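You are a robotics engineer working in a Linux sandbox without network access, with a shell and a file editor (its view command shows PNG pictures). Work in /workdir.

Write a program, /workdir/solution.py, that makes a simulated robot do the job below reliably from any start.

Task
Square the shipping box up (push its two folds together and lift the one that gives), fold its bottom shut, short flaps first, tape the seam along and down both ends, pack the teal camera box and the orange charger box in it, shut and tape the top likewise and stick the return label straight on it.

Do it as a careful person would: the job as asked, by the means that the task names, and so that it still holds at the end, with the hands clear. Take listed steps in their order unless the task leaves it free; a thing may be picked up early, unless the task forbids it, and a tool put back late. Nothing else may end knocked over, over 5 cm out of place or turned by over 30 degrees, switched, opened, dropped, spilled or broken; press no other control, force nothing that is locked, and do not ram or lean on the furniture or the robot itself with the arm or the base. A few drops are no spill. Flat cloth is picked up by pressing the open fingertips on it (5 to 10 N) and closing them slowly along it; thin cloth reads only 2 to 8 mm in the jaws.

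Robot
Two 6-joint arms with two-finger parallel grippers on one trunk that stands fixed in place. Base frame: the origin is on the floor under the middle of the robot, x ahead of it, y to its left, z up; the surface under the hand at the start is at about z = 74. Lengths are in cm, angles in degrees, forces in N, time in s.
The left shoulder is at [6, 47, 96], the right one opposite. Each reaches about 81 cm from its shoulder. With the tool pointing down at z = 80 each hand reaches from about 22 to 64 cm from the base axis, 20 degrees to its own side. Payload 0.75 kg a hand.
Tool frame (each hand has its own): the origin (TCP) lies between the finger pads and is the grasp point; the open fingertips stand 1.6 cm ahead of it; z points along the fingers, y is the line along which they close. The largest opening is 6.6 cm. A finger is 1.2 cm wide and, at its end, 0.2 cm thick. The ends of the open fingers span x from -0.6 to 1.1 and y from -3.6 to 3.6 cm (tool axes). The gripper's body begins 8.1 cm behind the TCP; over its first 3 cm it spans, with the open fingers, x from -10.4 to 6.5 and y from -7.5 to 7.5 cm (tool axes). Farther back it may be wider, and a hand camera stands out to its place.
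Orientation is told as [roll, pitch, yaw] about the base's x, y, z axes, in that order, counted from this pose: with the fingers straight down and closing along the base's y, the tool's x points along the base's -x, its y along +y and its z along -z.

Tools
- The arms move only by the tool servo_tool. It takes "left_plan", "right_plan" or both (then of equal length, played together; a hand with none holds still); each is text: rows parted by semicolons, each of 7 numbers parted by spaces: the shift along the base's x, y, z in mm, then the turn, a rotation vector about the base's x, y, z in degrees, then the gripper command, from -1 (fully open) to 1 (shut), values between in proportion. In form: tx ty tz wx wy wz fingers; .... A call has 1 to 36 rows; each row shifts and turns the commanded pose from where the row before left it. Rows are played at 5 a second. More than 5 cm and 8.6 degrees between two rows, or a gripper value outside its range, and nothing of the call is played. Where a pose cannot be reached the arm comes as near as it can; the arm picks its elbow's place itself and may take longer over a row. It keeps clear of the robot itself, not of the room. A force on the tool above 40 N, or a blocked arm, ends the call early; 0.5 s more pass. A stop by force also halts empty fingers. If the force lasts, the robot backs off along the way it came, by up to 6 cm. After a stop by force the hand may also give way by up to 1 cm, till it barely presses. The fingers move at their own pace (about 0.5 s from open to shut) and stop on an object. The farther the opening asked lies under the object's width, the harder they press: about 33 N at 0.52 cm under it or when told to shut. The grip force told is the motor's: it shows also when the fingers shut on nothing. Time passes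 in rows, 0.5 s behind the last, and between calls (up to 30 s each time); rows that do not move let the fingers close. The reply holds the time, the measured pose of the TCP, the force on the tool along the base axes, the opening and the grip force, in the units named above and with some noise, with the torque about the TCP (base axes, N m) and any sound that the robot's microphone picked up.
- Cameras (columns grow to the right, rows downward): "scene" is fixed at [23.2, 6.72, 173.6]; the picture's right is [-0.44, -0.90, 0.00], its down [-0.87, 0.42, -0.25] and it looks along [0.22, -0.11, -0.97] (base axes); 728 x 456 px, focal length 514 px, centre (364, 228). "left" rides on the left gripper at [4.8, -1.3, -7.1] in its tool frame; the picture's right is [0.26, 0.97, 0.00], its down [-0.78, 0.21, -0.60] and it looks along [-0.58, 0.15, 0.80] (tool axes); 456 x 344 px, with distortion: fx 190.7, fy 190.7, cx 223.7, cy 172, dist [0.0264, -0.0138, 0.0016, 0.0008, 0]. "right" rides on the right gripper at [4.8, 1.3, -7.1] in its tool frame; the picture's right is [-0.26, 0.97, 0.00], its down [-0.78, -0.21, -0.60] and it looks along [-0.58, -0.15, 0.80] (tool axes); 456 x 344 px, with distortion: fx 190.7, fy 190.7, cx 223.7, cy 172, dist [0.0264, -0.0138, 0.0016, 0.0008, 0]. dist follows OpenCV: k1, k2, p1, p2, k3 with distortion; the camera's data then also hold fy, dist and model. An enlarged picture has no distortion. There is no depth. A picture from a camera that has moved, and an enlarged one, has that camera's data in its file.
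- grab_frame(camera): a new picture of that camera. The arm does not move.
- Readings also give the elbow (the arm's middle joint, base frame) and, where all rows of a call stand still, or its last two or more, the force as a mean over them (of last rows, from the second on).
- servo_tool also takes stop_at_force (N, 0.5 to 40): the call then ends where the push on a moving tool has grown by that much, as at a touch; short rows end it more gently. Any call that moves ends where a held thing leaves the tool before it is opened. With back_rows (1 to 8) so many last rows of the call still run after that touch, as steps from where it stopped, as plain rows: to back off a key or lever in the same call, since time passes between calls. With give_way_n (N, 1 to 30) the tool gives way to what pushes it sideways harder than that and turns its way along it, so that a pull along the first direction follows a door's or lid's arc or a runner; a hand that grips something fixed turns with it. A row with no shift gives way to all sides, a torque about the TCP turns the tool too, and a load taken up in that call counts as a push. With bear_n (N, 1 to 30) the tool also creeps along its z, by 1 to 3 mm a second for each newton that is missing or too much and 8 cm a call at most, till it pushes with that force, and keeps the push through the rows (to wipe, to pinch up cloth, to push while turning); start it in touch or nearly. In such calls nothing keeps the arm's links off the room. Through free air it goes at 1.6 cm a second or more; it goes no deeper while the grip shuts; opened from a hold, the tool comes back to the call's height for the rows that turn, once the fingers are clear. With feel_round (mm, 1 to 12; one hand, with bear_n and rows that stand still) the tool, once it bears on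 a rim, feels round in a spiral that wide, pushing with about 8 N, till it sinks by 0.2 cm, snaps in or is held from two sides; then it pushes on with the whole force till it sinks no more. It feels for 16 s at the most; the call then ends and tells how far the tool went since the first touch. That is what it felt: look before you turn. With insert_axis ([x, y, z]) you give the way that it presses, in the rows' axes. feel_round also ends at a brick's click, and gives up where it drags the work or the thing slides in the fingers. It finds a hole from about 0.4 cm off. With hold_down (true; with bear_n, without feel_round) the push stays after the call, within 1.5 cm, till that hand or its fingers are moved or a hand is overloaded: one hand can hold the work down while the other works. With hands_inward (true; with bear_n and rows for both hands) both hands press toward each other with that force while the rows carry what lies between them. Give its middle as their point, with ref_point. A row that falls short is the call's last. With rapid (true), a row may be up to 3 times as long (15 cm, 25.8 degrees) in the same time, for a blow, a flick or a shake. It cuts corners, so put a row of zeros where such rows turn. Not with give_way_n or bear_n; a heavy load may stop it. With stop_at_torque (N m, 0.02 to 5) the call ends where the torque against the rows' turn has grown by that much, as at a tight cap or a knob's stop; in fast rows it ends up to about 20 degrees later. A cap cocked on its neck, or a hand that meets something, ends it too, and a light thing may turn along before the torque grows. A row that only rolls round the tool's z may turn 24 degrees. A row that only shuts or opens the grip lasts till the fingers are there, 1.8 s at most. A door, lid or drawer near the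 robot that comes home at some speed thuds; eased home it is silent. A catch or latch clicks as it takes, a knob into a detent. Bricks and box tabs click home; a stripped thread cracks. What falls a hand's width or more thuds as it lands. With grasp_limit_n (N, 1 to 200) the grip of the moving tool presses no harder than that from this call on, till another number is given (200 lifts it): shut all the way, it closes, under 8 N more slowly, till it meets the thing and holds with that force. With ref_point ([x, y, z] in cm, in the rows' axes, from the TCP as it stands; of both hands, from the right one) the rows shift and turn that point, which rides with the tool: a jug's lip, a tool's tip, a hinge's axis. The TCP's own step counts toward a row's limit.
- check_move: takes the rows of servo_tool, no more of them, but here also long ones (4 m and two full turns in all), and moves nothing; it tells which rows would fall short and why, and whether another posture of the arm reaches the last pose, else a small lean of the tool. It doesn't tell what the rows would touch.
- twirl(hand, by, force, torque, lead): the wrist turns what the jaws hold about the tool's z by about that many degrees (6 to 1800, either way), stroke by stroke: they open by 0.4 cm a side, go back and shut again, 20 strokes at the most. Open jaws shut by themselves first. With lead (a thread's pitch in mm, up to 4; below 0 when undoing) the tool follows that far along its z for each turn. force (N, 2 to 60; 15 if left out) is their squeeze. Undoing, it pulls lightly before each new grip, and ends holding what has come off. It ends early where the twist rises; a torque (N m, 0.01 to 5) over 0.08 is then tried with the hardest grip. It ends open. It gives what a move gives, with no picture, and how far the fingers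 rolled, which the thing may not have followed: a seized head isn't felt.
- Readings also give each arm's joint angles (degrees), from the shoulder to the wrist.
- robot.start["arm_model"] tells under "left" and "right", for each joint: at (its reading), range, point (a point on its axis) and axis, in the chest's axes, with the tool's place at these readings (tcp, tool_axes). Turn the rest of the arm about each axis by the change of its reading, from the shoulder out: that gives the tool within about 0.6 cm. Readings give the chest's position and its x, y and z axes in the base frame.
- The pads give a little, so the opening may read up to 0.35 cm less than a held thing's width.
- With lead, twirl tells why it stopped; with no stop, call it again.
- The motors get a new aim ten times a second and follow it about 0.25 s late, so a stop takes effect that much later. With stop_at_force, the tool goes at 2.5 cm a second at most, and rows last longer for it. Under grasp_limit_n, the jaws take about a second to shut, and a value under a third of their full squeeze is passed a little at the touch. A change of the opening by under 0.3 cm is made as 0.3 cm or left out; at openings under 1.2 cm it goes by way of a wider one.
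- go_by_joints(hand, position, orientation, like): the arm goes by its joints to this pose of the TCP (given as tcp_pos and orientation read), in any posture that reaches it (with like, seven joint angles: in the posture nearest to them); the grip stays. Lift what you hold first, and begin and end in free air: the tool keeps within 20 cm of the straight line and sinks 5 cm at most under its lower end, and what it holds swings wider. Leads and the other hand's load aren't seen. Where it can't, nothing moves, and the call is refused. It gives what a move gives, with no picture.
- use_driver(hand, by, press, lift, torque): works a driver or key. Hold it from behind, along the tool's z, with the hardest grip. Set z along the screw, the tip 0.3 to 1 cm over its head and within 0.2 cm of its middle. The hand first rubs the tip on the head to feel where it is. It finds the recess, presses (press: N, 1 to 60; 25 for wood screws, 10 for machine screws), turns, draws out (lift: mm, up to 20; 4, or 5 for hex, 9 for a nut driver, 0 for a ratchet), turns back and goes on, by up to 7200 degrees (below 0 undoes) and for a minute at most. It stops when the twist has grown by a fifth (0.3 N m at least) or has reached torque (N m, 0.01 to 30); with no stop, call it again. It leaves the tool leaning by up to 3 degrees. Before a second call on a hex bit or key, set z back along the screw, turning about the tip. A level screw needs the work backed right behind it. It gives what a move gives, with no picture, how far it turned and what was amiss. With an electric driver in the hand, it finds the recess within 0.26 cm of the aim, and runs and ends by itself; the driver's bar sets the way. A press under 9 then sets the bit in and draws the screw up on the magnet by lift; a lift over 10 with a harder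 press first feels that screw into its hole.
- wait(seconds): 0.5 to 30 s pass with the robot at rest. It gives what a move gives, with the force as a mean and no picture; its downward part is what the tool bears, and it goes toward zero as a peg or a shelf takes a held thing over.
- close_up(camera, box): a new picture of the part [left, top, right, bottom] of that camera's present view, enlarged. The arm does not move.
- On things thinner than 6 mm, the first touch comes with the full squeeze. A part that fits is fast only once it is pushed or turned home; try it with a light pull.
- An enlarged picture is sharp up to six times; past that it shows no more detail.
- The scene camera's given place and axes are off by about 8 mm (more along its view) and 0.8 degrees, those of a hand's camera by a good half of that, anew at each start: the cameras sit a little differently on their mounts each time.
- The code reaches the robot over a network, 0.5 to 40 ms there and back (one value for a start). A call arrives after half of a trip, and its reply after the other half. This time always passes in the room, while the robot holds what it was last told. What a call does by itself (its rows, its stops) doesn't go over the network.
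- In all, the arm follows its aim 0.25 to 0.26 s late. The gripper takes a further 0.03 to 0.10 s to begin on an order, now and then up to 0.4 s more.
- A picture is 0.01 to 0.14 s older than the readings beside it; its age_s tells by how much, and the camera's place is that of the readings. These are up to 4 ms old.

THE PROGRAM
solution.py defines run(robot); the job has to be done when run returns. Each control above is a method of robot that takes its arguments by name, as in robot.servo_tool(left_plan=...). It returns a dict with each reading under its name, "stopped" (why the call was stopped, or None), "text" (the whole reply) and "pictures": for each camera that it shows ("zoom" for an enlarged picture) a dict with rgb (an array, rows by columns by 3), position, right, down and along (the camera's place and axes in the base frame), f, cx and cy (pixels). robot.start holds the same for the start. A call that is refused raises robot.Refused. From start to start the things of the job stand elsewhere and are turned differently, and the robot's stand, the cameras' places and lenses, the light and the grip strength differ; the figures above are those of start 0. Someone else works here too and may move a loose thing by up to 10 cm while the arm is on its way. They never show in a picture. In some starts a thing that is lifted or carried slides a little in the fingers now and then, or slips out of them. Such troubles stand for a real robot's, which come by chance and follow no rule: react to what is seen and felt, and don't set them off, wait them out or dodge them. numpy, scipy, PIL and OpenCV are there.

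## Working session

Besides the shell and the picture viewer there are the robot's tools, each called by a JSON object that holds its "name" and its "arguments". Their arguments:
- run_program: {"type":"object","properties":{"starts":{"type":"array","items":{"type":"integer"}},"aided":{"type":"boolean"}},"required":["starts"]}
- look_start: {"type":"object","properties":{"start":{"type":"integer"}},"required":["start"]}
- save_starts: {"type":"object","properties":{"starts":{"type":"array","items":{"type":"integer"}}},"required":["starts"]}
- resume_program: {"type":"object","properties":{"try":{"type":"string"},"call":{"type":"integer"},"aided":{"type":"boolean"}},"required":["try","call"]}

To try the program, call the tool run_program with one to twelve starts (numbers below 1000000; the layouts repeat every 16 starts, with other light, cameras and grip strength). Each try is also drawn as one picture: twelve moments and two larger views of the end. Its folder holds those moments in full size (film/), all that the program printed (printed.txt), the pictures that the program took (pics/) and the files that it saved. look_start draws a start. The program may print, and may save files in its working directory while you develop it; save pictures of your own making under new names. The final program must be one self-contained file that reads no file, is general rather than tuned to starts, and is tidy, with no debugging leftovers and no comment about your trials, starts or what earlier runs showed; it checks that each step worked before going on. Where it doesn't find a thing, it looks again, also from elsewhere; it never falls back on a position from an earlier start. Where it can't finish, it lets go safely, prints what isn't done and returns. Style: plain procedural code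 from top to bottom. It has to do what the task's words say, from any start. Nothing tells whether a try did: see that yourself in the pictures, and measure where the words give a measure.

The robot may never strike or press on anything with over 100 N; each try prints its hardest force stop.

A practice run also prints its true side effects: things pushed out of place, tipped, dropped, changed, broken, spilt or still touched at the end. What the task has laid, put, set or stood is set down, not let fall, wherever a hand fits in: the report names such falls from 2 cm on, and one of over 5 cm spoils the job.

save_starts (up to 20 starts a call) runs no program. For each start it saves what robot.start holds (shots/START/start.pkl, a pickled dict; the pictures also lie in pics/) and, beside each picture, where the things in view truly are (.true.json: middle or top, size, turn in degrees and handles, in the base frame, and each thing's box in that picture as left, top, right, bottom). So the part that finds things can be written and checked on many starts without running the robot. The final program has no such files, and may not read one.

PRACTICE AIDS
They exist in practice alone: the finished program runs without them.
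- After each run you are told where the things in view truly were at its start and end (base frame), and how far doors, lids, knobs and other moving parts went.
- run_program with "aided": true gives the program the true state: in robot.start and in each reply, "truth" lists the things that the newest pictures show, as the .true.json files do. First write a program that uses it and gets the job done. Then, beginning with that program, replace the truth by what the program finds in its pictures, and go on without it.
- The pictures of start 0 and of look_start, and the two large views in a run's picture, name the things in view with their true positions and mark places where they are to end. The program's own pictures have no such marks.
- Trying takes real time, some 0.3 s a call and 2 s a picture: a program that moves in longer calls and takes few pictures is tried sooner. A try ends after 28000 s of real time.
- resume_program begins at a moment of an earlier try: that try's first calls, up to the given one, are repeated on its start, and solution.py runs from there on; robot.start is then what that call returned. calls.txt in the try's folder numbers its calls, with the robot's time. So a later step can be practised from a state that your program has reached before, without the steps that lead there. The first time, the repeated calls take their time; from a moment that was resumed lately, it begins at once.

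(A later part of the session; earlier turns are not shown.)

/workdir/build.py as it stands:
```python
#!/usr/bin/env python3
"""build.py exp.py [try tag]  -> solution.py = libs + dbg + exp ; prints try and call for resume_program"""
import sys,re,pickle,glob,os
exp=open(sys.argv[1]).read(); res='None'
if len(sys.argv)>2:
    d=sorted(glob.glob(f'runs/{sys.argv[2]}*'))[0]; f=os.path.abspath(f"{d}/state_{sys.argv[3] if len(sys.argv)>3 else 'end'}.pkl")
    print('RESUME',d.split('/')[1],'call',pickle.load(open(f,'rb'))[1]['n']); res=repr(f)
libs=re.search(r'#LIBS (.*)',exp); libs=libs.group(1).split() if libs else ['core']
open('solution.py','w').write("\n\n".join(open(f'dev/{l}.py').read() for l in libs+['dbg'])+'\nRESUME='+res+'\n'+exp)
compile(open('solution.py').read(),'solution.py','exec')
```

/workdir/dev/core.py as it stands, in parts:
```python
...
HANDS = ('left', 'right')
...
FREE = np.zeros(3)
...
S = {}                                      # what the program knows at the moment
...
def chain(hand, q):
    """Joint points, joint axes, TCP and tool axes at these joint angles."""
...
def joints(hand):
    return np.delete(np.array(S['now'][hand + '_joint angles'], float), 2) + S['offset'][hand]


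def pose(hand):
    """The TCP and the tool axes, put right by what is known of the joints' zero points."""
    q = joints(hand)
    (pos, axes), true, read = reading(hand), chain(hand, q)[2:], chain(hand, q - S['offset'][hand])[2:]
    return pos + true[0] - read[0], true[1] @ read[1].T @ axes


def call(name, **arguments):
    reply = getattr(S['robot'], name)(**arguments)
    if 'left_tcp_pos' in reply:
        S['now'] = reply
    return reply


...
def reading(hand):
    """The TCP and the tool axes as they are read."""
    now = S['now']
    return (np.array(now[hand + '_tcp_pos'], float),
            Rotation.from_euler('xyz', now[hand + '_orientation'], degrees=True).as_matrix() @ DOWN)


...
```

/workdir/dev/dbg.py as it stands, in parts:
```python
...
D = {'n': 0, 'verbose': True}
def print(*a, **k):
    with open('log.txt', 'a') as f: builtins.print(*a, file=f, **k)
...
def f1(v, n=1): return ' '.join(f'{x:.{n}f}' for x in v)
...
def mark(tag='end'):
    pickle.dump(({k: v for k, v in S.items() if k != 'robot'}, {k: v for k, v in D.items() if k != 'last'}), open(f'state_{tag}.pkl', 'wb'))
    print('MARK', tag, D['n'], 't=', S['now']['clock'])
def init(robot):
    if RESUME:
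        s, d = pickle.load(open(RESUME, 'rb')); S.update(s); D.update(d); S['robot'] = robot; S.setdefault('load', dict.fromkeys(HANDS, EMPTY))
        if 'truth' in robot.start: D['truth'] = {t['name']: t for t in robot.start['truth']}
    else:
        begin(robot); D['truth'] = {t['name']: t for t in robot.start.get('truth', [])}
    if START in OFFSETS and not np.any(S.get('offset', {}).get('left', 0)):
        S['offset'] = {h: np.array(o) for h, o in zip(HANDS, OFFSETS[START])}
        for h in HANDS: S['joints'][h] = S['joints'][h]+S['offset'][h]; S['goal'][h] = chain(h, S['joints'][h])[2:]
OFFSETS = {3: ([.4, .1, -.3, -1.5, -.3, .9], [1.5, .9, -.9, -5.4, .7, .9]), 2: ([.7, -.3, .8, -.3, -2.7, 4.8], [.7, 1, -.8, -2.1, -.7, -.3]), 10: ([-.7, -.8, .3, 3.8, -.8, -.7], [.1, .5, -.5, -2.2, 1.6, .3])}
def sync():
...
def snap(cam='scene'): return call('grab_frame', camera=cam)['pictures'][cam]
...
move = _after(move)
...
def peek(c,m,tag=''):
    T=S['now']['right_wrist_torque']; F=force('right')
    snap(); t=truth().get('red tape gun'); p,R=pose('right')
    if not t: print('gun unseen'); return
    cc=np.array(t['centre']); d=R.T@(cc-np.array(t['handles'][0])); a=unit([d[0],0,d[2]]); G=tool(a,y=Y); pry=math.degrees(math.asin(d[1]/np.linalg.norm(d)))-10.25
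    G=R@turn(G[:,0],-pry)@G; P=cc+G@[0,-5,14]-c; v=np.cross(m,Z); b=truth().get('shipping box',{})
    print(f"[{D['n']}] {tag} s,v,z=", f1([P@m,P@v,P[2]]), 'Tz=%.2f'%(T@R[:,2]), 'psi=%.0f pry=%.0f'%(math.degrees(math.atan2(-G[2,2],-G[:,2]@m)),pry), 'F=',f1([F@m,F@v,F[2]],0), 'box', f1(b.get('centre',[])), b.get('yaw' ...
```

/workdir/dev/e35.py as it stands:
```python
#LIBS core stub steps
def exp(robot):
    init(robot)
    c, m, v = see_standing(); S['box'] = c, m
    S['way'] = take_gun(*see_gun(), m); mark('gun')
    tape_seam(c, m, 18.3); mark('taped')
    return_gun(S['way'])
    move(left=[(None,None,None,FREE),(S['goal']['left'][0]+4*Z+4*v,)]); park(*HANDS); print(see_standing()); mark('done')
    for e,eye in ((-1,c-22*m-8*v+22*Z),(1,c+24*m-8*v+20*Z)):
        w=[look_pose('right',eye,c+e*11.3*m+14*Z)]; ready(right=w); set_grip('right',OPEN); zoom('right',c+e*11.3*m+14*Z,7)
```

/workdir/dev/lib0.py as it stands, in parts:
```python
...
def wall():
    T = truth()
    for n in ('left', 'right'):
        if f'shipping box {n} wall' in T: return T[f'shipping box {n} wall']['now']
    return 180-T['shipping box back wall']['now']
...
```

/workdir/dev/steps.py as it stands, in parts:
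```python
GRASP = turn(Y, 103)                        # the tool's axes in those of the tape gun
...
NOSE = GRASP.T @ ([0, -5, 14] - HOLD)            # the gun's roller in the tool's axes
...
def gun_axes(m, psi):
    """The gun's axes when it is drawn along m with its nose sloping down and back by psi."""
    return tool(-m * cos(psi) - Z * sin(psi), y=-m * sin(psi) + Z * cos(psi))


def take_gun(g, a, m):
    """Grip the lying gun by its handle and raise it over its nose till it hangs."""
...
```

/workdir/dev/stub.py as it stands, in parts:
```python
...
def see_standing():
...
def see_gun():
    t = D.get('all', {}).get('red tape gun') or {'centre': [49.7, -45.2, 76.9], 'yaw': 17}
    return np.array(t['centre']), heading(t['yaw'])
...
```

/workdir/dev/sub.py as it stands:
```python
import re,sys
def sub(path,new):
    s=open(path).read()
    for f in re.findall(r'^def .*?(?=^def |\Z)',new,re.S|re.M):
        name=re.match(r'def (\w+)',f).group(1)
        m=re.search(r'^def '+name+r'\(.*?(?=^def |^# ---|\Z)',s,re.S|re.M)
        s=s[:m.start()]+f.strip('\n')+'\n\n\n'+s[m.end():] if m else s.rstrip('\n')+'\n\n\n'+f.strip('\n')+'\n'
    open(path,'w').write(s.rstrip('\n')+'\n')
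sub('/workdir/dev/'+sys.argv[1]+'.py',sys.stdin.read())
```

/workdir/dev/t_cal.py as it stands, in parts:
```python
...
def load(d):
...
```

{"name": "resume_program", "arguments": {"try": "067_start3", "call": 179, "aided": true}}

```text
start 3: the program ran to its end; ended at 479 s after 100 calls; force stops 0; side effects: none; picture: runs/070_start3/film.png
truly, at the start (base frame, cm): shipping box middle [41.5, 0.0, 74.2], turned -70.0 degrees; teal camera box middle [47.2, 26.9, 76.1], turned -158.0 degrees; shipping box inside top [37.3, -1.5, 82.3], turned -70.0 degrees; orange charger box middle [33.0, 24.6, 75.7], turned 14.0 degrees; return label middle [61.4, 30.5, 81.5], turned -112.0 degrees; shipping box left bottom flap middle [32.3, -0.1, 74.8], turned to 0.0 degrees (shut 90.0, open 0.0); shipping box front bottom flap middle [32.9, -3.1, 74.2], turned to 0.0 degrees (shut 90.0, open 0.0); shipping box left wall middle [40.5, 2.8, 74.8], turned to 2.0 degrees (shut 90.0, open 0.0); shipping box back bottom flap middle [38.3, -18.2, 75.1], turned to 0.0 degrees (shut 90.0, open 0.0); shipping box back wall middle [46.9, -15.1, 75.1], turned to 178.0 degrees (shut 90.0, open 0.0); shipping box left top flap middle [48.7, 5.8, 74.8], turned to 0.0 degrees (shut 90.0, open 0.0); shipping box front top flap middle [50.1, 3.0, 74.2], turned to 0.0 degrees (shut 90.0, open 0.0); shipping box back top flap middle [55.5, -12.0, 75.1], turned to 0.0 degrees (shut 90.0, open 0.0); label feeder middle [63.8, 29.5, 77.7], turned -112.0 degrees
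truly, at the end (base frame, cm): shipping box middle [35.2, -5.0, 87.1], turned -29.0 degrees; teal camera box middle [47.1, 27.0, 76.1], turned -159.0 degrees; shipping box inside top [39.1, 2.1, 91.6], turned -29.0 degrees; orange charger box middle [33.0, 24.6, 75.7], turned 14.0 degrees; return label middle [61.4, 30.5, 81.5], turned -112.0 degrees; shipping box front bottom flap middle [36.8, -2.2, 94.6], turned to 53.5 degrees (shut 90.0, open 0.0); shipping box front top flap middle [35.1, -5.1, 78.0], turned to -1.3 degrees (shut 90.0, open 0.0); shipping box left bottom flap middle [33.1, 5.3, 91.5], turned to 94.9 degrees (shut 90.0, open 0.0); shipping box left wall middle [29.6, 7.4, 87.1], turned to 87.6 degrees (shut 90.0, open 0.0); shipping box left top flap middle [29.6, 7.4, 78.4], turned to 0.0 degrees (shut 90.0, open 0.0); shipping box right bottom flap middle [45.7, -1.3, 91.7], turned to 91.6 degrees (shut 90.0, open 0.0); shipping box back bottom flap middle [42.8, 7.4, 95.9], turned to 25.7 degrees (shut 90.0, open 0.0); shipping box back wall middle [43.6, 9.0, 87.1], turned to 92.4 degrees (shut 90.0, open 0.0); shipping box back top flap middle [43.6, 8.9, 78.0], turned to 1.6 degrees (shut 90.0, open 0.0)
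truly, parts that move: shipping box left bottom flap turns from 90 (shut) to 0 (open) degrees: 0 at the start, 0 to 95.2 on the way, 94.9 at the end; shipping box front bottom flap turns from 90 (shut) to 0 (open) degrees: 0 at the start, 0 to 90.6 on the way, 53.5 at the end; shipping box left wall turns from 90 (shut) to 0 (open) degrees: 2 at the start, 2 to 91.8 on the way, 87.6 at the end; shipping box back bottom flap turns from 90 (shut) to 0 (open) degrees: 0 at the start, -89.1 to 90.5 on the way, 25.7 at the end; shipping box back wall turns from 90 (shut) to 0 (open) degrees: 178 at the start, 88.2 to 178 on the way, 92.4 at the end; shipping box left top flap turns from 90 (shut) to 0 (open) degrees: 0 at the start, 0 to 0 on the way, 0 at the end; shipping box front top flap turns from 90 (shut) to 0 (open) degrees: 0 at the start, -7.3 to 8.9 on the way, -1.3 at the end; shipping box back top flap turns from 90 (shut) to 0 (open) degrees: 0 at the start, -0.7 to 14.6 on the way, 1.6 at the end
```

```bash
cd /workdir && ./l 070 130 | grep -v '^\[[0-9]*\] [LR] p='; ./m 070 2 1.0 'p*_[zl]*'
```

```text
== 070_start3
[180] T c=41.7 -18.5 87.1 yaw=-11 tilt=90 bF=91 bK=88 bL=95 bR=98 tF=9 wK=88 wL=92 wR=92
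[187] gun phi=-103 pry=-1 h=2.6 0.4 -0.0 roller=64.5 -45.9 76.9 w=2.19 F=4 1 5
[189] gun phi=-103 pry=0 h=2.7 0.5 0.4 roller=61.9 -45.4 76.8 w=2.17 F=2 -0 -9
[191] gun phi=-101 pry=-0 h=2.8 0.4 0.7 roller=57.8 -44.1 76.0 w=2.17 F=-10 2 -0
[193] gun phi=-102 pry=-0 h=2.6 -0.3 1.2 roller=51.7 -40.5 75.3 w=2.17 F=2 -0 -0
[195] gun phi=-102 pry=-0 h=2.5 -0.4 1.3 roller=52.2 -40.5 87.2 w=2.17 F=2 -1 -11
MARK gun 195 t= 348.8
[197]  s,v,z= -14.3 1.8 14.0 Tz=-0.01 psi=79 pry=-0 F= 12 -8 -2 box 41.7 -18.5 87.1 -11.0 90.6 87.7
MARK beside 197 t= 353.6
[208] 13 s,v,z= -12.5 2.9 12.4 Tz=-0.04 psi=79 pry=1 F= 0 0 0 box 41.7 -18.5 87.1 -11.0 90.6 87.7
[210]  s,v,z= -12.4 3.6 16.7 Tz=-0.80 psi=78 pry=11 F= -7 1 -11 box 41.6 -18.5 87.1 -11.0 90.6 87.7
[212]  s,v,z= -12.7 2.9 16.6 Tz=-0.04 psi=79 pry=3 F= -5 2 -12 box 41.6 -18.5 87.1 -11.0 90.6 87.7
edge -10.572497669921924
[214]  s,v,z= -11.7 2.7 19.2 Tz=-0.31 psi=76 pry=2 F= -15 8 -3 box 41.6 -18.5 87.1 -11.0 90.6 87.7
[216]  s,v,z= -12.7 2.0 16.6 Tz=-0.86 psi=64 pry=11 F= -18 6 -8 box 41.6 -18.5 87.1 -11.0 90.6 87.7
MARK aside 217 t= 385.2
[219]  s,v,z= -5.5 1.2 16.9 Tz=-0.74 psi=57 pry=7 F= -15 6 -8 box 34.3 -8.1 87.1 -30.0 90.4 79.4
[221]  s,v,z= 3.7 0.6 19.6 Tz=-0.35 psi=36 pry=12 F= -8 8 -4 box 34.3 -8.1 87.1 -30.0 90.4 79.5
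MARK top 221 t= 396.6
[237] dropped s,v,z= 11.4 1.0 19.6 Tz=-0.35 psi=34 pry=11 F= -5 8 -4 box 34.3 -8.0 87.1 -30.0 90.4 79.5
MARK dropped 237 t= 408.3
[239]  s,v,z= 10.5 1.1 19.7 Tz=0.03 psi=33 pry=1 F= 1 -3 1 box 34.3 -8.0 87.1 -30.0 90.4 79.5
[241]  s,v,z= 9.2 0.7 19.6 Tz=-0.68 psi=27 pry=3 F= 0 1 8 box 34.3 -8.0 87.1 -30.0 90.4 79.5
[243]  s,v,z= 7.7 -0.0 19.6 Tz=-0.78 psi=21 pry=9 F= 1 -0 7 box 34.4 -8.0 87.1 -30.0 90.4 79.5
MARK down 243 t= 414.1
[245]  s,v,z= 7.2 0.1 19.7 Tz=-0.83 psi=24 pry=9 F= 3 -0 -5 box 34.4 -8.0 87.1 -30.0 90.4 79.5
[247]  s,v,z= 6.6 -0.3 19.6 Tz=-0.88 psi=28 pry=10 F= 3 -0 -3 box 34.4 -8.0 87.1 -30.0 90.4 79.5
[249]  s,v,z= 5.8 -0.4 19.7 Tz=-0.87 psi=31 pry=11 F= 4 -3 2 box 34.4 -7.9 87.1 -30.0 90.4 79.5
[251]  s,v,z= 5.0 -0.6 19.6 Tz=-1.05 psi=34 pry=12 F= 4 -1 2 box 34.5 -7.7 87.1 -30.0 90.4 79.4
[253]  s,v,z= 4.3 -0.5 19.5 Tz=-1.22 psi=37 pry=13 F= 4 -6 6 box 34.7 -7.5 87.1 -30.0 90.4 79.3
[255]  s,v,z= 3.0 -1.1 19.5 Tz=-1.25 psi=39 pry=15 F= 7 -6 10 box 34.8 -7.2 87.1 -30.0 90.4 78.8
[257]  s,v,z= 18.9 -1.9 21.2 Tz=0.22 psi=67 pry=-5 F= -1 4 -12 box 34.6 -7.6 87.1 -30.0 90.4 79.1
MARK taped 257 t= 427.9
[261] gun phi=-104 pry=1 h=0.6 0.4 -0.4 roller=66.2 -44.4 77.3 w=2.18 F=4 1 8
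[266] T c=35.2 -5.0 87.1 yaw=-29 tilt=90 bF=54 bK=26 bL=95 bR=92 wK=92 wL=88 wR=88
(array([39.4,  2. , 74. ]), array([-0.87,  0.48, -0.  ]), array([ 0.48,  0.87, -0.  ]))
MARK done 266 t= 451.2
```

View /workdir/pics/m.png

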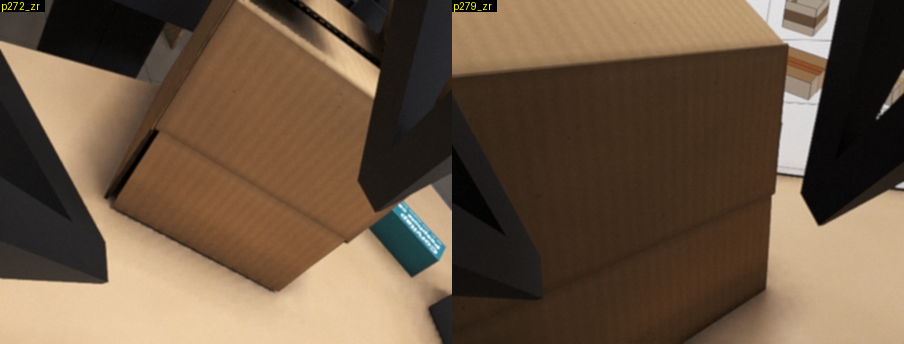

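```bash
cd /workdir
cat > dev/e38.py <<'E'
#LIBS core stub steps
_g=gun_in_hand
def gun_in_hand(): _g(); snap('right'); print('   q',f1(joints('right'),0))
def exp(robot):
    init(robot)
    c, m, v = see_standing(); S['box'] = c, m
    S['way'] = take_gun(*see_gun(), m); mark('gun')
    call('wait',seconds=10); gun_in_hand()
E
python3 build.py dev/e38.py 067 shut
```

```text
RESUME 067_start3 call 179
```

{"name": "resume_program", "arguments": {"try": "067_start3", "call": 179, "aided": true}}

```text
start 3: the program ran to its end; ended at 360 s after 24 calls; force stops 0; side effects: parcel back bottom is still touched; parcel front bottom is still touched; tape gun is still touched; picture: runs/071_start3/film.png
truly, at the start (base frame, cm): shipping box middle [41.5, 0.0, 74.2], turned -70.0 degrees; teal camera box middle [47.2, 26.9, 76.1], turned -158.0 degrees; shipping box inside top [37.3, -1.5, 82.3], turned -70.0 degrees; orange charger box middle [33.0, 24.6, 75.7], turned 14.0 degrees; return label middle [61.4, 30.5, 81.5], turned -112.0 degrees; shipping box left bottom flap middle [32.3, -0.1, 74.8], turned to 0.0 degrees (shut 90.0, open 0.0); shipping box front bottom flap middle [32.9, -3.1, 74.2], turned to 0.0 degrees (shut 90.0, open 0.0); shipping box left wall middle [40.5, 2.8, 74.8], turned to 2.0 degrees (shut 90.0, open 0.0); shipping box back bottom flap middle [38.3, -18.2, 75.1], turned to 0.0 degrees (shut 90.0, open 0.0); shipping box back wall middle [46.9, -15.1, 75.1], turned to 178.0 degrees (shut 90.0, open 0.0); shipping box left top flap middle [48.7, 5.8, 74.8], turned to 0.0 degrees (shut 90.0, open 0.0); shipping box front top flap middle [50.1, 3.0, 74.2], turned to 0.0 degrees (shut 90.0, open 0.0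); shipping box back top flap middle [55.5, -12.0, 75.1], turned to 0.0 degrees (shut 90.0, open 0.0); label feeder middle [63.8, 29.5, 77.7], turned -112.0 degrees
truly, at the end (base frame, cm): shipping box middle [41.7, -18.5, 87.1], turned -11.0 degrees; teal camera box middle [47.1, 27.0, 76.1], turned -159.0 degrees; shipping box inside top [43.3, -10.5, 91.6], turned -11.0 degrees; orange charger box middle [33.0, 24.6, 75.7], turned 14.0 degrees; return label middle [61.4, 30.5, 81.5], turned -112.0 degrees; shipping box left bottom flap middle [36.0, -9.0, 91.4], turned to 95.0 degrees (shut 90.0, open 0.0); shipping box back bottom flap middle [43.6, -6.4, 92.4], turned to 87.7 degrees (shut 90.0, open 0.0); shipping box front bottom flap middle [42.5, -14.6, 92.1], turned to 90.6 degrees (shut 90.0, open 0.0); shipping box left wall middle [32.1, -8.3, 87.1], turned to 91.7 degrees (shut 90.0, open 0.0); red tape gun middle [53.8, -41.0, 102.3], turned -11.0 degrees; shipping box back wall middle [44.4, -2.4, 87.1], turned to 88.3 degrees (shut 90.0, open 0.0); shipping box right bottom flap middle [50.0, -12.0, 91.2], turned to 98.2 degrees (shut 90.0, open 0.0); shipping box left top flap middle [32.1, -8.2, 78.4], turned to 0.0 degrees (shut 90.0, open 0.0); shipping box front top flap middle [41.8, -17.9, 78.0], turned to 8.9 degrees (shut 90.0, open 0.0); shipping box back top flap middle [44.4, -2.3, 78.0], turned to -0.2 degrees (shut 90.0, open 0.0); shipping box leaflet middle [77.7, -13.2, 87.3], turned -90.0 degrees
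truly, parts that move: shipping box left bottom flap turns from 90 (shut) to 0 (open) degrees: 0 at the start, 0 to 95 on the way, 95 at the end; shipping box front bottom flap turns from 90 (shut) to 0 (open) degrees: 0 at the start, 0 to 90.6 on the way, 90.6 at the end; shipping box left wall turns from 90 (shut) to 0 (open) degrees: 2 at the start, 2 to 91.7 on the way, 91.7 at the end; shipping box back bottom flap turns from 90 (shut) to 0 (open) degrees: 0 at the start, 0 to 87.7 on the way, 87.7 at the end; shipping box back wall turns from 90 (shut) to 0 (open) degrees: 178 at the start, 88.3 to 178 on the way, 88.3 at the end; shipping box left top flap turns from 90 (shut) to 0 (open) degrees: 0 at the start, 0 to 0 on the way, 0 at the end; shipping box front top flap turns from 90 (shut) to 0 (open) degrees: 0 at the start, 0 to 8.9 on the way, 8.9 at the end; shipping box back top flap turns from 90 (shut) to 0 (open) degrees: 0 at the start, -0.2 to 0 on the way, -0.2 at the end
```

```bash
cd /workdir && ./l 071 130 | grep -v '^\[[0-9]*\] [LR] p='; ./m 071 3 1.0 'p*_r*'
```

```text
== 071_start3
[180] T c=41.7 -18.5 87.1 yaw=-11 tilt=90 bF=91 bK=88 bL=95 bR=98 wK=88 wL=92
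[187] gun phi=-103 pry=-1 h=2.6 0.4 -0.1 roller=64.5 -46.0 76.9 w=2.19 F=5 0 4
   q -1 34 103 -5 56 -14
[190] gun phi=-103 pry=0 h=2.8 0.5 0.3 roller=61.9 -45.5 76.7 w=2.17 F=1 1 -8
   q -2 33 98 15 75 -12
[193] gun phi=-103 pry=-1 h=2.9 0.4 0.7 roller=57.7 -44.6 76.2 w=2.17 F=-12 2 -1
   q -8 35 92 42 97 2
[196] gun phi=-102 pry=-0 h=2.6 -0.2 1.2 roller=51.9 -40.4 75.3 w=2.17 F=1 -0 2
   q -18 42 98 91 106 28
[199] gun phi=-103 pry=-0 h=2.5 -0.4 1.3 roller=52.4 -40.6 87.2 w=2.17 F=1 -1 -11
   q -18 27 96 95 105 44
MARK gun 200 t= 348.9
[202] gun phi=-102 pry=-0 h=2.6 -0.4 1.3 roller=52.6 -40.6 87.5 w=2.17 F=4 -1 -9
   q -18 27 96 96 105 44
```

View /workdir/pics/m.png

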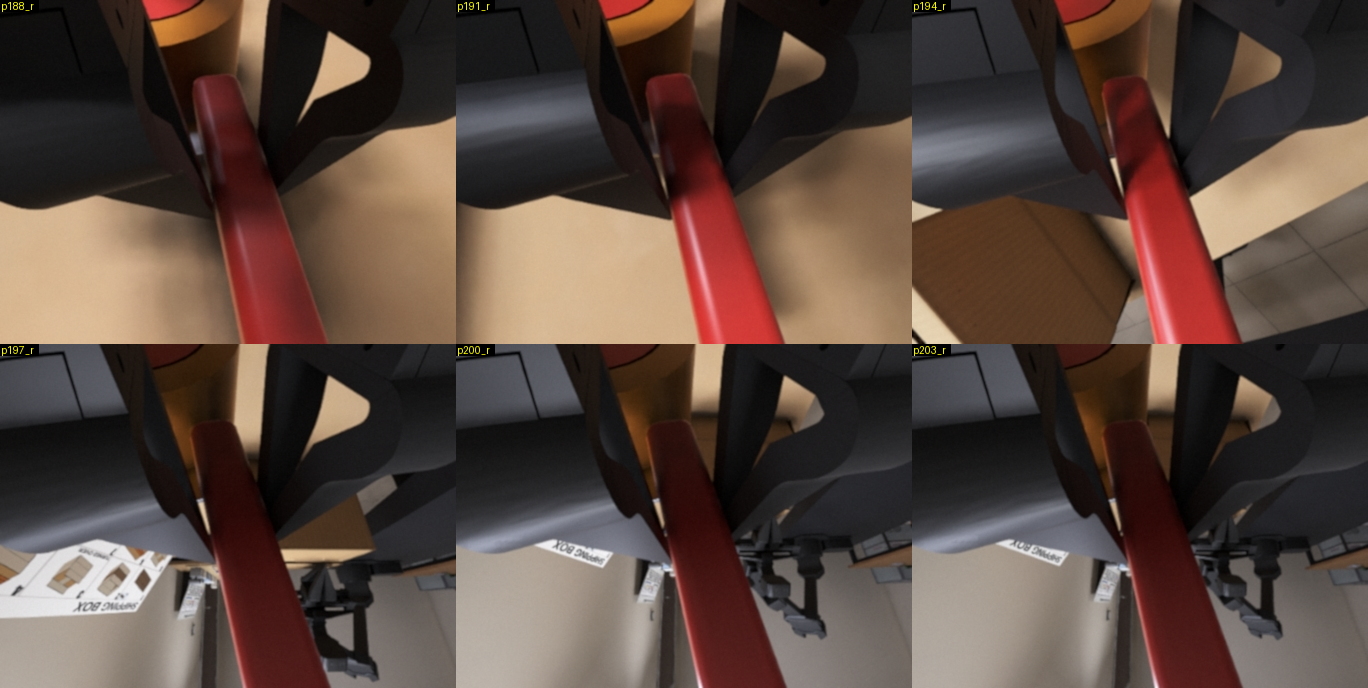

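```bash
cd /workdir && cat dev/t_cal2.py; cat dev/t_cal.py
```

```text
import sys; sys.path.insert(0,'dev')
from t_cal import *
def err(o,x,mode):
    h,q=o['h'],o['q']; P,A,t,m=chain(h,q); lev=np.cross(A,t-P)
    dq=x[:6].copy()
    if 'sag' in mode: dq=dq-x[12:18]*lev[:,2]/10
    _,_,t2,m2=chain(h,q+dq)
    mt=x[6:12]*('mount' in mode)
    dr=turn_between(m,m2)+m@mt[3:]; dp=t2-t+m@(mt[:3]+np.cross(np.radians(mt[3:]),[-4.8,0,7.1]))
    if 'base' in mode: dp=dp+x[18:21]
    return np.r_[(dp-o['dp'])/.25,(dr-o['dr'])/.5]
for d in ('3','2','10'):
    O=pickle.load(open(f'runs/043_start{d}/cal.pkl','rb'))
    for h in HANDS:
        Q=[o for o in O if o['h']==h]
        for mode in ('','mount','mount sag'):
            s=least_squares(lambda x:np.r_[np.concatenate([err(o,x,mode) for o in Q]),x[:6]/5,x[6:9]/.3,x[9:12]/.4,x[12:]/1],np.zeros(21),loss='soft_l1')
            r=s.fun[:-21].reshape(-1,6)
            print(d,h[0],f'{mode:10}','med |dp|,|dr|',np.median(np.linalg.norm(r[:,:3],axis=1)*.25).round(2),np.median(np.linalg.norm(r[:,3:],axis=1)*.5).round(2),'dq',s.x[:6].round(1),'mt',s.x[6:12].round(1) if mode else '',s.x[12:18].round(2) if 'sag' in mode else '')
import sys,glob,re,json,itertools,pickle
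exec(open('/workdir/dev/core.py').read())
from scipy.optimize import least_squares
Rot=Rotation
np.set_printoptions(precision=2,suppress=True,linewidth=200)
S['shoulder']={'right':np.array([6,-47,96.]),'left':np.array([6,47,96.])}
def proj(J,P,x=np.zeros(6)):
    R=Rot.from_rotvec(x[3:],degrees=True).as_matrix()@np.array([J['right'],J['down'],J['along']]).T
    q=(P-(np.array(J['position'])+x[:3]))@R; z=np.maximum(q[:,2],1); a,b=q[:,0]/z,q[:,1]/z
    if 'dist' in J:
        k1,k2,p1,p2,k3=J['dist']; r=np.minimum(a*a+b*b,3); g=1+k1*r+k2*r*r
        a,b=a*g+2*p1*a*b+p2*(r+2*a*a),b*g+p1*(r+2*b*b)+2*p2*a*b
    return np.column_stack([a*J['f']+J['cx'],b*J.get('fy',J['f'])+J['cy']])
def cuboid(t,eye):
    R=turn(Z,t['yaw']); c=np.array(t['centre']); h=np.array(t['size'])/2; e=R.T@(eye-c); out=[]
    for i in range(3):
        j,k=(i+1)%3,(i+2)%3
        for s1 in(1,-1):
            for s2 in(1,-1):
                if (e[j]*s1>h[j])!=(e[k]*s2>h[k]) or (e[j]*s1>h[j] and 'feeder' not in t['name']):
                    p=np.zeros(3); p[j]=s1*h[j]; p[k]=s2*h[k]; d=np.eye(3)[i]*h[i]; out.append((c+R@(p-d),c+R@(p+d)))
    return out
def model(T,eye):
    segs=[]
    for n in('teal camera box','orange charger box'): segs+=cuboid(T[n],eye)
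    t=T['return label']; R=turn(Z,t['yaw']); P=[np.array(t['centre'])+R@[a*3.8,b*5.7,0] for a,b in((1,1),(1,-1),(-1,-1),(-1,1))]; segs+=[(P[i],P[(i+1)%4]) for i in range(4)]
    t=T['shipping box']; u=-heading(t['yaw']); v=np.cross(u,Z); c=np.array([*t['centre'][:2],74])
    q=lambda a,b,z:c+a*u+b*v+z*Z
    for s in(1,-1):
        segs+=[(q(-5,s*5.3,1.2),q(-5,s*12.5,1.2)),(q(-26.8,s*13.1,1),q(-5.3,s*13.1,1.2))]
    segs+=[(q(11.2,-12.7,.6),q(11.2,12.7,.6)),(q(-27.1,-12.7,.8),q(-27.1,12.7,.8))]
    A=[];Dv=[]
    for a,b in segs:
        n=max(1,int(np.linalg.norm(b-a)/2.2))
        for k in range(n): A.append(a+(b-a)*(k+.5)/n); Dv.append((b-a)/n*.4)
    return np.array(A),np.array(Dv)
def fitpic(J,im,mask,A,Dv,x0):
    lab=cv2.cvtColor(im,cv2.COLOR_BGR2LAB).astype(np.float32)
    def grad(sig):
        b=cv2.GaussianBlur(lab,(0,0),sig); return cv2.Sobel(b,-1,1,0)/8*sig,cv2.Sobel(b,-1,0,1)/8*sig
    AA=np.vstack([A-Dv*.7,A,A+Dv*.7]); DD=np.vstack([Dv]*3)
    def score(x,g):
        p=proj(J,AA,x); t=proj(J,AA+DD*.1,x)-p; t/=np.linalg.norm(t,axis=1,keepdims=True)+1e-9
        m=lambda a:cv2.remap(a,p[:,:1].astype(np.float32)-.5,p[:,1:].astype(np.float32)-.5,cv2.INTER_LINEAR)[:,0]
        gn=np.linalg.norm(m(g[0])*-t[:,1:]+m(g[1])*t[:,:1],axis=1); w=m(mask)
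        return -(np.sqrt(gn+1)*w+(1-w)*1.6).mean()
    G={s:grad(s) for s in(4,2,1)}
    eye=np.array(J['position']); tg=A.mean(0)-eye
    def un(y): return np.r_[y[:3],y[3:]+np.degrees(np.cross(y[:3],tg)/(tg@tg))]
    rs=[np.r_[x0[:3],x0[3:]+[a,b,c]] for a in range(-8,9,2) for b in range(-8,9,2) for c in range(-8,9,4)]
    rs=sorted(rs,key=lambda x:score(x,G[4]))[:3]; out=[]
    for x in rs:
        for s,d in((4,1.),(2,.5),(1,.25)):
            r=optimize.minimize(lambda y:score(x+un(y),G[s]),np.zeros(6),method='Nelder-Mead',options=dict(initial_simplex=np.vstack([np.zeros(6),np.eye(6)*d]),xatol=.02,fatol=1e-3,maxfev=300)); x=x+un(r.x)
        out.append((r.fun,x))
    return min(out,key=lambda o:o[0])
def load(d):
    out=[]; T={}
    for f in glob.glob(d+'/p*.json'): T.update({t['name']:t for t in json.load(open(f))['truth']})
    for h in HANDS:
        fs=sorted(glob.glob(d+f'/p*_{h[0]}.json')); ims=[cv2.imread(f[:-5]+'.png') for f in fs]
        mask=cv2.erode((np.max(ims,axis=(0,3))>135).astype(np.uint8),np.ones((11,11))).astype(np.float32)
        for f,im in zip(fs,ims):
            J=json.load(open(f)); A,Dv=model(T,np.array(J['position'])); sc,x=fitpic(J,im,mask,A,Dv,np.zeros(6))
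            S['now']=J['now']; p,R=pose(h); dR=Rot.from_rotvec(x[3:],degrees=True).as_matrix()
            tcp=np.array(J['position'])+x[:3]+dR@(p-J['position'])
            out.append(dict(h=h,q=joints(h),p=p,R=R,dp=tcp-p,dr=x[3:],x=x,sc=sc,J=J,f=f))
            for a,b in zip(proj(J,A-Dv,x),proj(J,A+Dv,x)): cv2.line(im,tuple(a.astype(int)),tuple(b.astype(int)),(0,255,0),1)
            cv2.imwrite(f[:-5].replace('/p','/o')+'.png',im)
    return out
if __name__=='__main__':
    O=load(sys.argv[1]); pickle.dump(O,open(sys.argv[1]+'/cal.pkl','wb'))
    for o in O: print(o['h'][0],o['q'].round(),'dp',o['dp'].round(1),'dr',o['dr'].round(1),'tool',(o['R'].T@o['dp']).round(1),(o['R'].T@o['dr']).round(1),round(o['sc'],2))
```

```bash
cd /workdir && cat > dev/t_cal3.py <<'E'
exec(open('/workdir/dev/core.py').read()); import json,glob,sys
np.set_printoptions(precision=2,suppress=True,linewidth=200)
S['shoulder']={'right':np.array([6.02,-47,96.]),'left':np.array([6.02,47,96.])}; S['offset']={'right':np.zeros(6)}
O=[]
for run,phi,grp,ns in (('071',103,0,(187,190,193,196,199,202)),('070',103,0,(197,208)),('067',103,1,(187,191,193,208,210,228,240)),('064',82,2,(192,196)),('056',65,3,range(180,198)),('059',65,3,(199,201)),('063',65,3,(231,239,247))):
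    for n in ns:
        f=glob.glob(f'/workdir/runs/{run}*/p{n}_s.json')
        if not f: continue
        j=json.load(open(f[0])); S['now']=j['now']; T={t['name']:t for t in j['truth']}
        if 'red tape gun' not in T or j['now']['right_width']>2.21: continue
        t=T['red tape gun']; c=np.array(t['centre']); h=np.array(t['handles'][0])
        O.append((run,n,grp,joints('right'),reading('right'),h+(c-h)*.3,c-h))
def res(x,show=False):
    out=[]
    for run,n,g,q,(p,R),P,d in O:
        _,_,t0,m0=chain('right',q); _,_,t1,m1=chain('right',q+x[:6]); p1=p+t1-t0; R1=m1@m0.T@R
        e=P-p1-R1@x[6+3*g:9+3*g]; out.append(e)
        if show: print(run,n,q.round(),'res',e,'model-read',(t0-p).round(2))
    return np.concatenate(out)
pri=np.array([1.5,.9,-.9,-5.4,.7,.9])
s=optimize.least_squares(lambda x:np.r_[res(x)/.15,(x[:6]-pri)/[2,2,2,1,1,1]],np.r_[pri,np.zeros(12)]); res(s.x,True); print(s.x)
E
python3 dev/t_cal3.py; python3 dev/t_cal2.py 2>&1 | grep '^3' | cut -c1-200
```

```text
071 187 [ -2.  33. 104.   0.  55. -15.] res [-0.06 -0.2   0.22] model-read [-0.02  0.01 -0.06]
071 190 [ -4.  32.  99.  20.  75. -13.] res [-0.05 -0.08  0.2 ] model-read [ 0.   -0.01  0.01]
071 193 [-9. 34. 93. 48. 96.  1.] res [-0.    0.01  0.15] model-read [ 0.02  0.   -0.01]
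071 196 [-19.  41.  99.  96. 106.  27.] res [-0.02 -0.02  0.2 ] model-read [0.04 0.05 0.02]
071 199 [-19.  26.  97. 101. 104.  43.] res [-0.1   0.12  0.22] model-read [-0.    0.03  0.  ]
071 202 [-19.  26.  96. 101. 104.  43.] res [-0.1   0.09  0.25] model-read [ 0.02 -0.01  0.  ]
070 197 [ 16.  36.  76. 118.  71.  48.] res [0.1  0.07 0.04] model-read [ 0.01  0.04 -0.02]
070 208 [ 17.  34.  83. 120.  72.  46.] res [ 0.31  0.23 -1.01] model-read [0.   0.02 0.02]
067 187 [ -2.  32. 104.   0.  56. -15.] res [-0.09 -0.22  0.28] model-read [0.07 0.04 0.01]
067 191 [-20.  26.  96. 100. 105.  44.] res [-0.13  0.09  0.3 ] model-read [0.03 0.07 0.  ]
067 193 [ 15.  36.  78. 119.  73.  48.] res [ 0.03 -0.04  0.16] model-read [ 0.06 -0.03 -0.03]
067 208 [ 16.  30.  80. 118.  70.  54.] res [ 0.19  0.09 -0.29] model-read [ 0.04  0.01 -0.02]
067 210 [ 18.  23.  86. 118.  68.  50.] res [ 0.14  0.1  -0.31] model-read [0.02 0.02 0.06]
064 192 [ -6.  23. 120.  12.  28. -27.] res [ 0.12 -0.09  0.16] model-read [ 0.02  0.   -0.03]
064 196 [-20.  24.  86.  82. 102.  52.] res [0.1  0.16 0.11] model-read [0.04 0.05 0.02]
056 187 [ -9.  20. 132.  72.  10. -89.] res [ 0.02 -0.18  0.29] model-read [ 0.03 -0.01  0.  ]
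056 189 [ -5.  10. 127.  45.  37. -21.] res [ 0.06 -0.04  0.25] model-read [ 0.03 -0.01  0.  ]
056 191 [-10.  10. 117.  56.  60.   9.] res [ 0.06 -0.03  0.14] model-read [0.04 0.04 0.01]
056 193 [-24.  19. 107.  76.  74.  39.] res [-0.03  0.02  0.22] model-read [ 0.04  0.03 -0.04]
056 195 [-24.  10.  97.  72.  81.  59.] res [-0.08  0.12  0.26] model-read [ 0.03 -0.01  0.  ]
056 197 [18. 29. 68. 68. 52. 96.] res [0.05 0.1  0.02] model-read [ 0.06 -0.01 -0.06]
059 199 [22. 21. 81. 74. 44. 85.] res [ 0.04  0.07 -0.07] model-read [-0.03  0.05 -0.02]
059 201 [22. 19. 81. 72. 44. 88.] res [ 0.03  0.04 -0.02] model-read [ 0.02 -0.04  0.02]
063 231 [ 28.   8.  85.  63.  42. 101.] res [ 0.04  0.12 -0.14] model-read [0.03 0.05 0.  ]
063 239 [ 34.   1.  93.  61.  36. 104.] res [ 0.06  0.09 -0.14] model-read [0.   0.03 0.02]
063 247 [ 47.  -8. 103.  51.  25. 117.] res [ 0.08  0.1  -0.23] model-read [ 0.07 -0.   -0.06]
[ 2.17 -0.24  0.14 -6.47  0.35  0.9  -0.51  0.85 -0.13 -0.8   0.91  0.75  0.04  0.78  0.64  0.2   0.78  0.79]
3 l            med |dp|,|dr| 0.5 0.71 dq [ 0.3 -0.3 -0.1 -1.3 -0.2  0.6] mt  
3 l mount      med |dp|,|dr| 0.38 0.53 dq [ 0.4  0.3 -0.4 -1.5 -0.3  0.9] mt [ 0.3 -0.4 -0.2  0.3 -0.2  0. ] 
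3 l mount sag  med |dp|,|dr| 0.33 0.54 dq [ 0.4  0.2 -0.7 -1.5 -0.3  0.9] mt [ 0.4 -0.4 -0.2  0.3 -0.2  0. ] [-0.    0.04  0.11  0.04 -0.03  0.  ]
3 r            med |dp|,|dr| 0.44 1.02 dq [ 1.6  0.7 -0.7 -5.5  0.6  1. ] mt  
3 r mount      med |dp|,|dr| 0.37 0.9 dq [ 1.5  1.1 -1.1 -5.4  0.7  0.9] mt [-0.1 -0.1 -0.2 -0.  -0.1  0. ] 
3 r mount sag  med |dp|,|dr| 0.37 1.0 dq [ 1.5  0.6 -1.9 -5.4  0.6  0.9] mt [-0.  -0.1 -0.2 -0.1  0.1  0. ] [0.   0.06 0.25 0.25 0.11 0.  ]
```

```bash
cd /workdir && python3 - <<'E'
s=open('/workdir/dev/dbg.py').read()
old=s[s.index("    if START in OFFSETS and"):s.index("OFFSETS = {")]
s=s.replace(old,"""    if START in OFFSETS and not D.get('calibrated'):
        for h, o in zip(HANDS, OFFSETS[START]):
            S['joints'][h] = S['joints'][h]+o-S['offset'][h]; S['offset'][h] = np.array(o); S['goal'][h] = chain(h, S['joints'][h])[2:]
""").replace("[1.5, .9, -.9, -5.4, .7, .9]","[2.17, -.24, .14, -6.47, .35, .9]")
open('/workdir/dev/dbg.py','w').write(s)
E
python3 dev/sub.py steps <<'E'
def tape_seam(c, m, rim):
    """Draw the gun up the far wall, along the seam and down the near wall, and cut the tape there."""
    v, aim, steer = np.cross(m, Z), 0., 0.

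    def at(s, z, psi, push=FREE):
        axes = gun_axes(m, psi) @ GRASP
        return c + s * m + steer * v + (rim + z) * Z - axes @ NOSE, axes, None, push

    def roller():
        pos, axes = pose('right')
        return np.array([m, v, Z]) @ (pos + axes @ NOSE - c - rim * Z)

    def draw(*way, step=.4):
        nonlocal steer
        reply = move(right=[at(*place) for place in way], step=step, twist=3)
        steer = np.clip(steer + .7 * (aim - roller()[1]), aim - 2, aim + 2); peek(c, m, 'read %s' % f1(roller()))
        return str(reply.get('heard'))
    pos, axes = at(-14.8, -5.6, 80)[:2]
    move(right=[(pos - 14 * v, axes), (pos,)], step=1.5, twist=4); mark('beside')
    for aim, push in ((0, 7.5), (0, 9.5), (1.3, 8.5), (-1.3, 8.5), (0, 11.5)):
        steer = aim
        draw((-13.2, -5.6, 80), (-12.65, -5.6, 80, 4 * m))
        if 'rip' in draw((-12.65, -5.6, 80, push * m), (-12.65, -4.2, 80, (push + 1) * m)):
            break
    for z in (-2, .2):
        draw((-12.65, z, 80, (push + 1) * m))
    draw((-12.65, .2, 80, 3 * m))
    edge = roller()[0] + 1.3
    for inward in (1, 2, 3):
        draw((edge - 1.3, 2.6, 80, m), (edge + inward, 2.6, 80), (edge + inward, 1.3, 80), (edge + inward, 1.3, 80, -5 * Z))
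        if roller()[2] > .3:
            break
    draw((edge + 2, 1.3, 80, -9 * Z), (edge + 5, 1.3, 78, -9 * Z))
    held = S['goal']['left'][0]
    move(left=[(None, None, None, FREE), (held + 1.5 * Z,), (held + 1.5 * Z + 6.5 * v,), (held + 6.5 * v,), (None, None, None, -8 * Z)], step=.7); mark('aside')
    for s, psi in ((-2, 70), (2, 60), (6, 50), (9, 42)):
        draw((s, 1.3, psi, -8 * Z), step=.5)
    level = roller()[2]; mark('top')
    for s in np.arange(9.6, 15.7, .6):
        draw((s, 1.3, 42, -7 * Z))
        if roller()[2] < level - .8:
            break
    draw((14, -.9, 42), (12.65, -.9, 42, -7.5 * m))
    for z in (-3.2, -5.6):
        draw((12.65, z, 42, -7.5 * m))
    mark('down')
    for psi in range(47, 73, 5):
        if 'snap' in draw((12.65, -5.6, psi, -7.5 * m)):
            break
    move(right=[at(14.5, -5.6, 58), at(14.5, 5, 62)], step=1.)
E
python3 build.py dev/e35.py 067 shut && python3 dry.py 3 | grep -e '!!' -e File -e Error
```

```text
RESUME 067_start3 call 179
```

{"name": "resume_program", "arguments": {"try": "067_start3", "call": 179, "aided": true}}

```text
start 3: the program ran to its end; ended at 484 s after 113 calls; force stops 1, the hardest at 40 N; side effects: parcel front bottom is still touched; picture: runs/072_start3/film.png
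truly, at the start (base frame, cm): shipping box middle [41.5, 0.0, 74.2], turned -70.0 degrees; teal camera box middle [47.2, 26.9, 76.1], turned -158.0 degrees; shipping box inside top [37.3, -1.5, 82.3], turned -70.0 degrees; orange charger box middle [33.0, 24.6, 75.7], turned 14.0 degrees; return label middle [61.4, 30.5, 81.5], turned -112.0 degrees; shipping box left bottom flap middle [32.3, -0.1, 74.8], turned to 0.0 degrees (shut 90.0, open 0.0); shipping box front bottom flap middle [32.9, -3.1, 74.2], turned to 0.0 degrees (shut 90.0, open 0.0); shipping box left wall middle [40.5, 2.8, 74.8], turned to 2.0 degrees (shut 90.0, open 0.0); shipping box back bottom flap middle [38.3, -18.2, 75.1], turned to 0.0 degrees (shut 90.0, open 0.0); shipping box back wall middle [46.9, -15.1, 75.1], turned to 178.0 degrees (shut 90.0, open 0.0); shipping box left top flap middle [48.7, 5.8, 74.8], turned to 0.0 degrees (shut 90.0, open 0.0); shipping box front top flap middle [50.1, 3.0, 74.2], turned to 0.0 degrees (shut 90.0, open 0.0); shipping box back top flap middle [55.5, -12.0, 75.1], turned to 0.0 degrees (shut 90.0, open 0.0); label feeder middle [63.8, 29.5, 77.7], turned -112.0 degrees
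truly, at the end (base frame, cm): shipping box middle [30.1, -16.7, 87.8], turned -30.0 degrees; teal camera box middle [47.1, 27.0, 76.1], turned -159.0 degrees; shipping box inside top [33.5, -9.5, 92.6], turned -30.0 degrees; orange charger box middle [33.0, 24.6, 75.7], turned 14.0 degrees; return label middle [61.4, 30.5, 81.5], turned -112.0 degrees; shipping box front bottom flap middle [31.3, -13.0, 93.0], turned to 90.4 degrees (shut 90.0, open 0.0); shipping box left bottom flap middle [27.6, -6.2, 91.4], turned to 95.0 degrees (shut 90.0, open 0.0); shipping box left wall middle [25.0, -4.2, 86.5], turned to 87.6 degrees (shut 90.0, open 0.0); shipping box back bottom flap middle [36.5, -4.2, 97.1], turned to 28.4 degrees (shut 90.0, open 0.0); shipping box right bottom flap middle [39.9, -13.1, 93.9], turned to 91.6 degrees (shut 90.0, open 0.0); shipping box back wall middle [38.8, -2.9, 88.7], turned to 92.4 degrees (shut 90.0, open 0.0); shipping box front top flap middle [31.4, -17.4, 78.8], turned to -4.7 degrees (shut 90.0, open 0.0); shipping box right wall middle [44.0, -15.4, 90.0], turned to 87.6 degrees (shut 90.0, open 0.0); shipping box back top flap middle [40.3, -3.3, 79.7], turned to 1.3 degrees (shut 90.0, open 0.0); shipping box right top flap middle [45.4, -15.8, 81.4], turned to 0.0 degrees (shut 90.0, open 0.0)
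truly, parts that move: shipping box left bottom flap turns from 90 (shut) to 0 (open) degrees: 0 at the start, 0 to 95 on the way, 95 at the end; shipping box front bottom flap turns from 90 (shut) to 0 (open) degrees: 0 at the start, 0 to 90.6 on the way, 90.4 at the end; shipping box left wall turns from 90 (shut) to 0 (open) degrees: 2 at the start, 2 to 92.3 on the way, 87.6 at the end; shipping box back bottom flap turns from 90 (shut) to 0 (open) degrees: 0 at the start, 0 to 90.5 on the way, 28.4 at the end; shipping box back wall turns from 90 (shut) to 0 (open) degrees: 178 at the start, 87.7 to 178 on the way, 92.4 at the end; shipping box left top flap turns from 90 (shut) to 0 (open) degrees: 0 at the start, 0 to 6.2 on the way, 5.6 at the end; shipping box front top flap turns from 90 (shut) to 0 (open) degrees: 0 at the start, -4.7 to 0 on the way, -4.7 at the end; shipping box back top flap turns from 90 (shut) to 0 (open) degrees: 0 at the start, -0.3 to 2.2 on the way, 1.3 at the end
```

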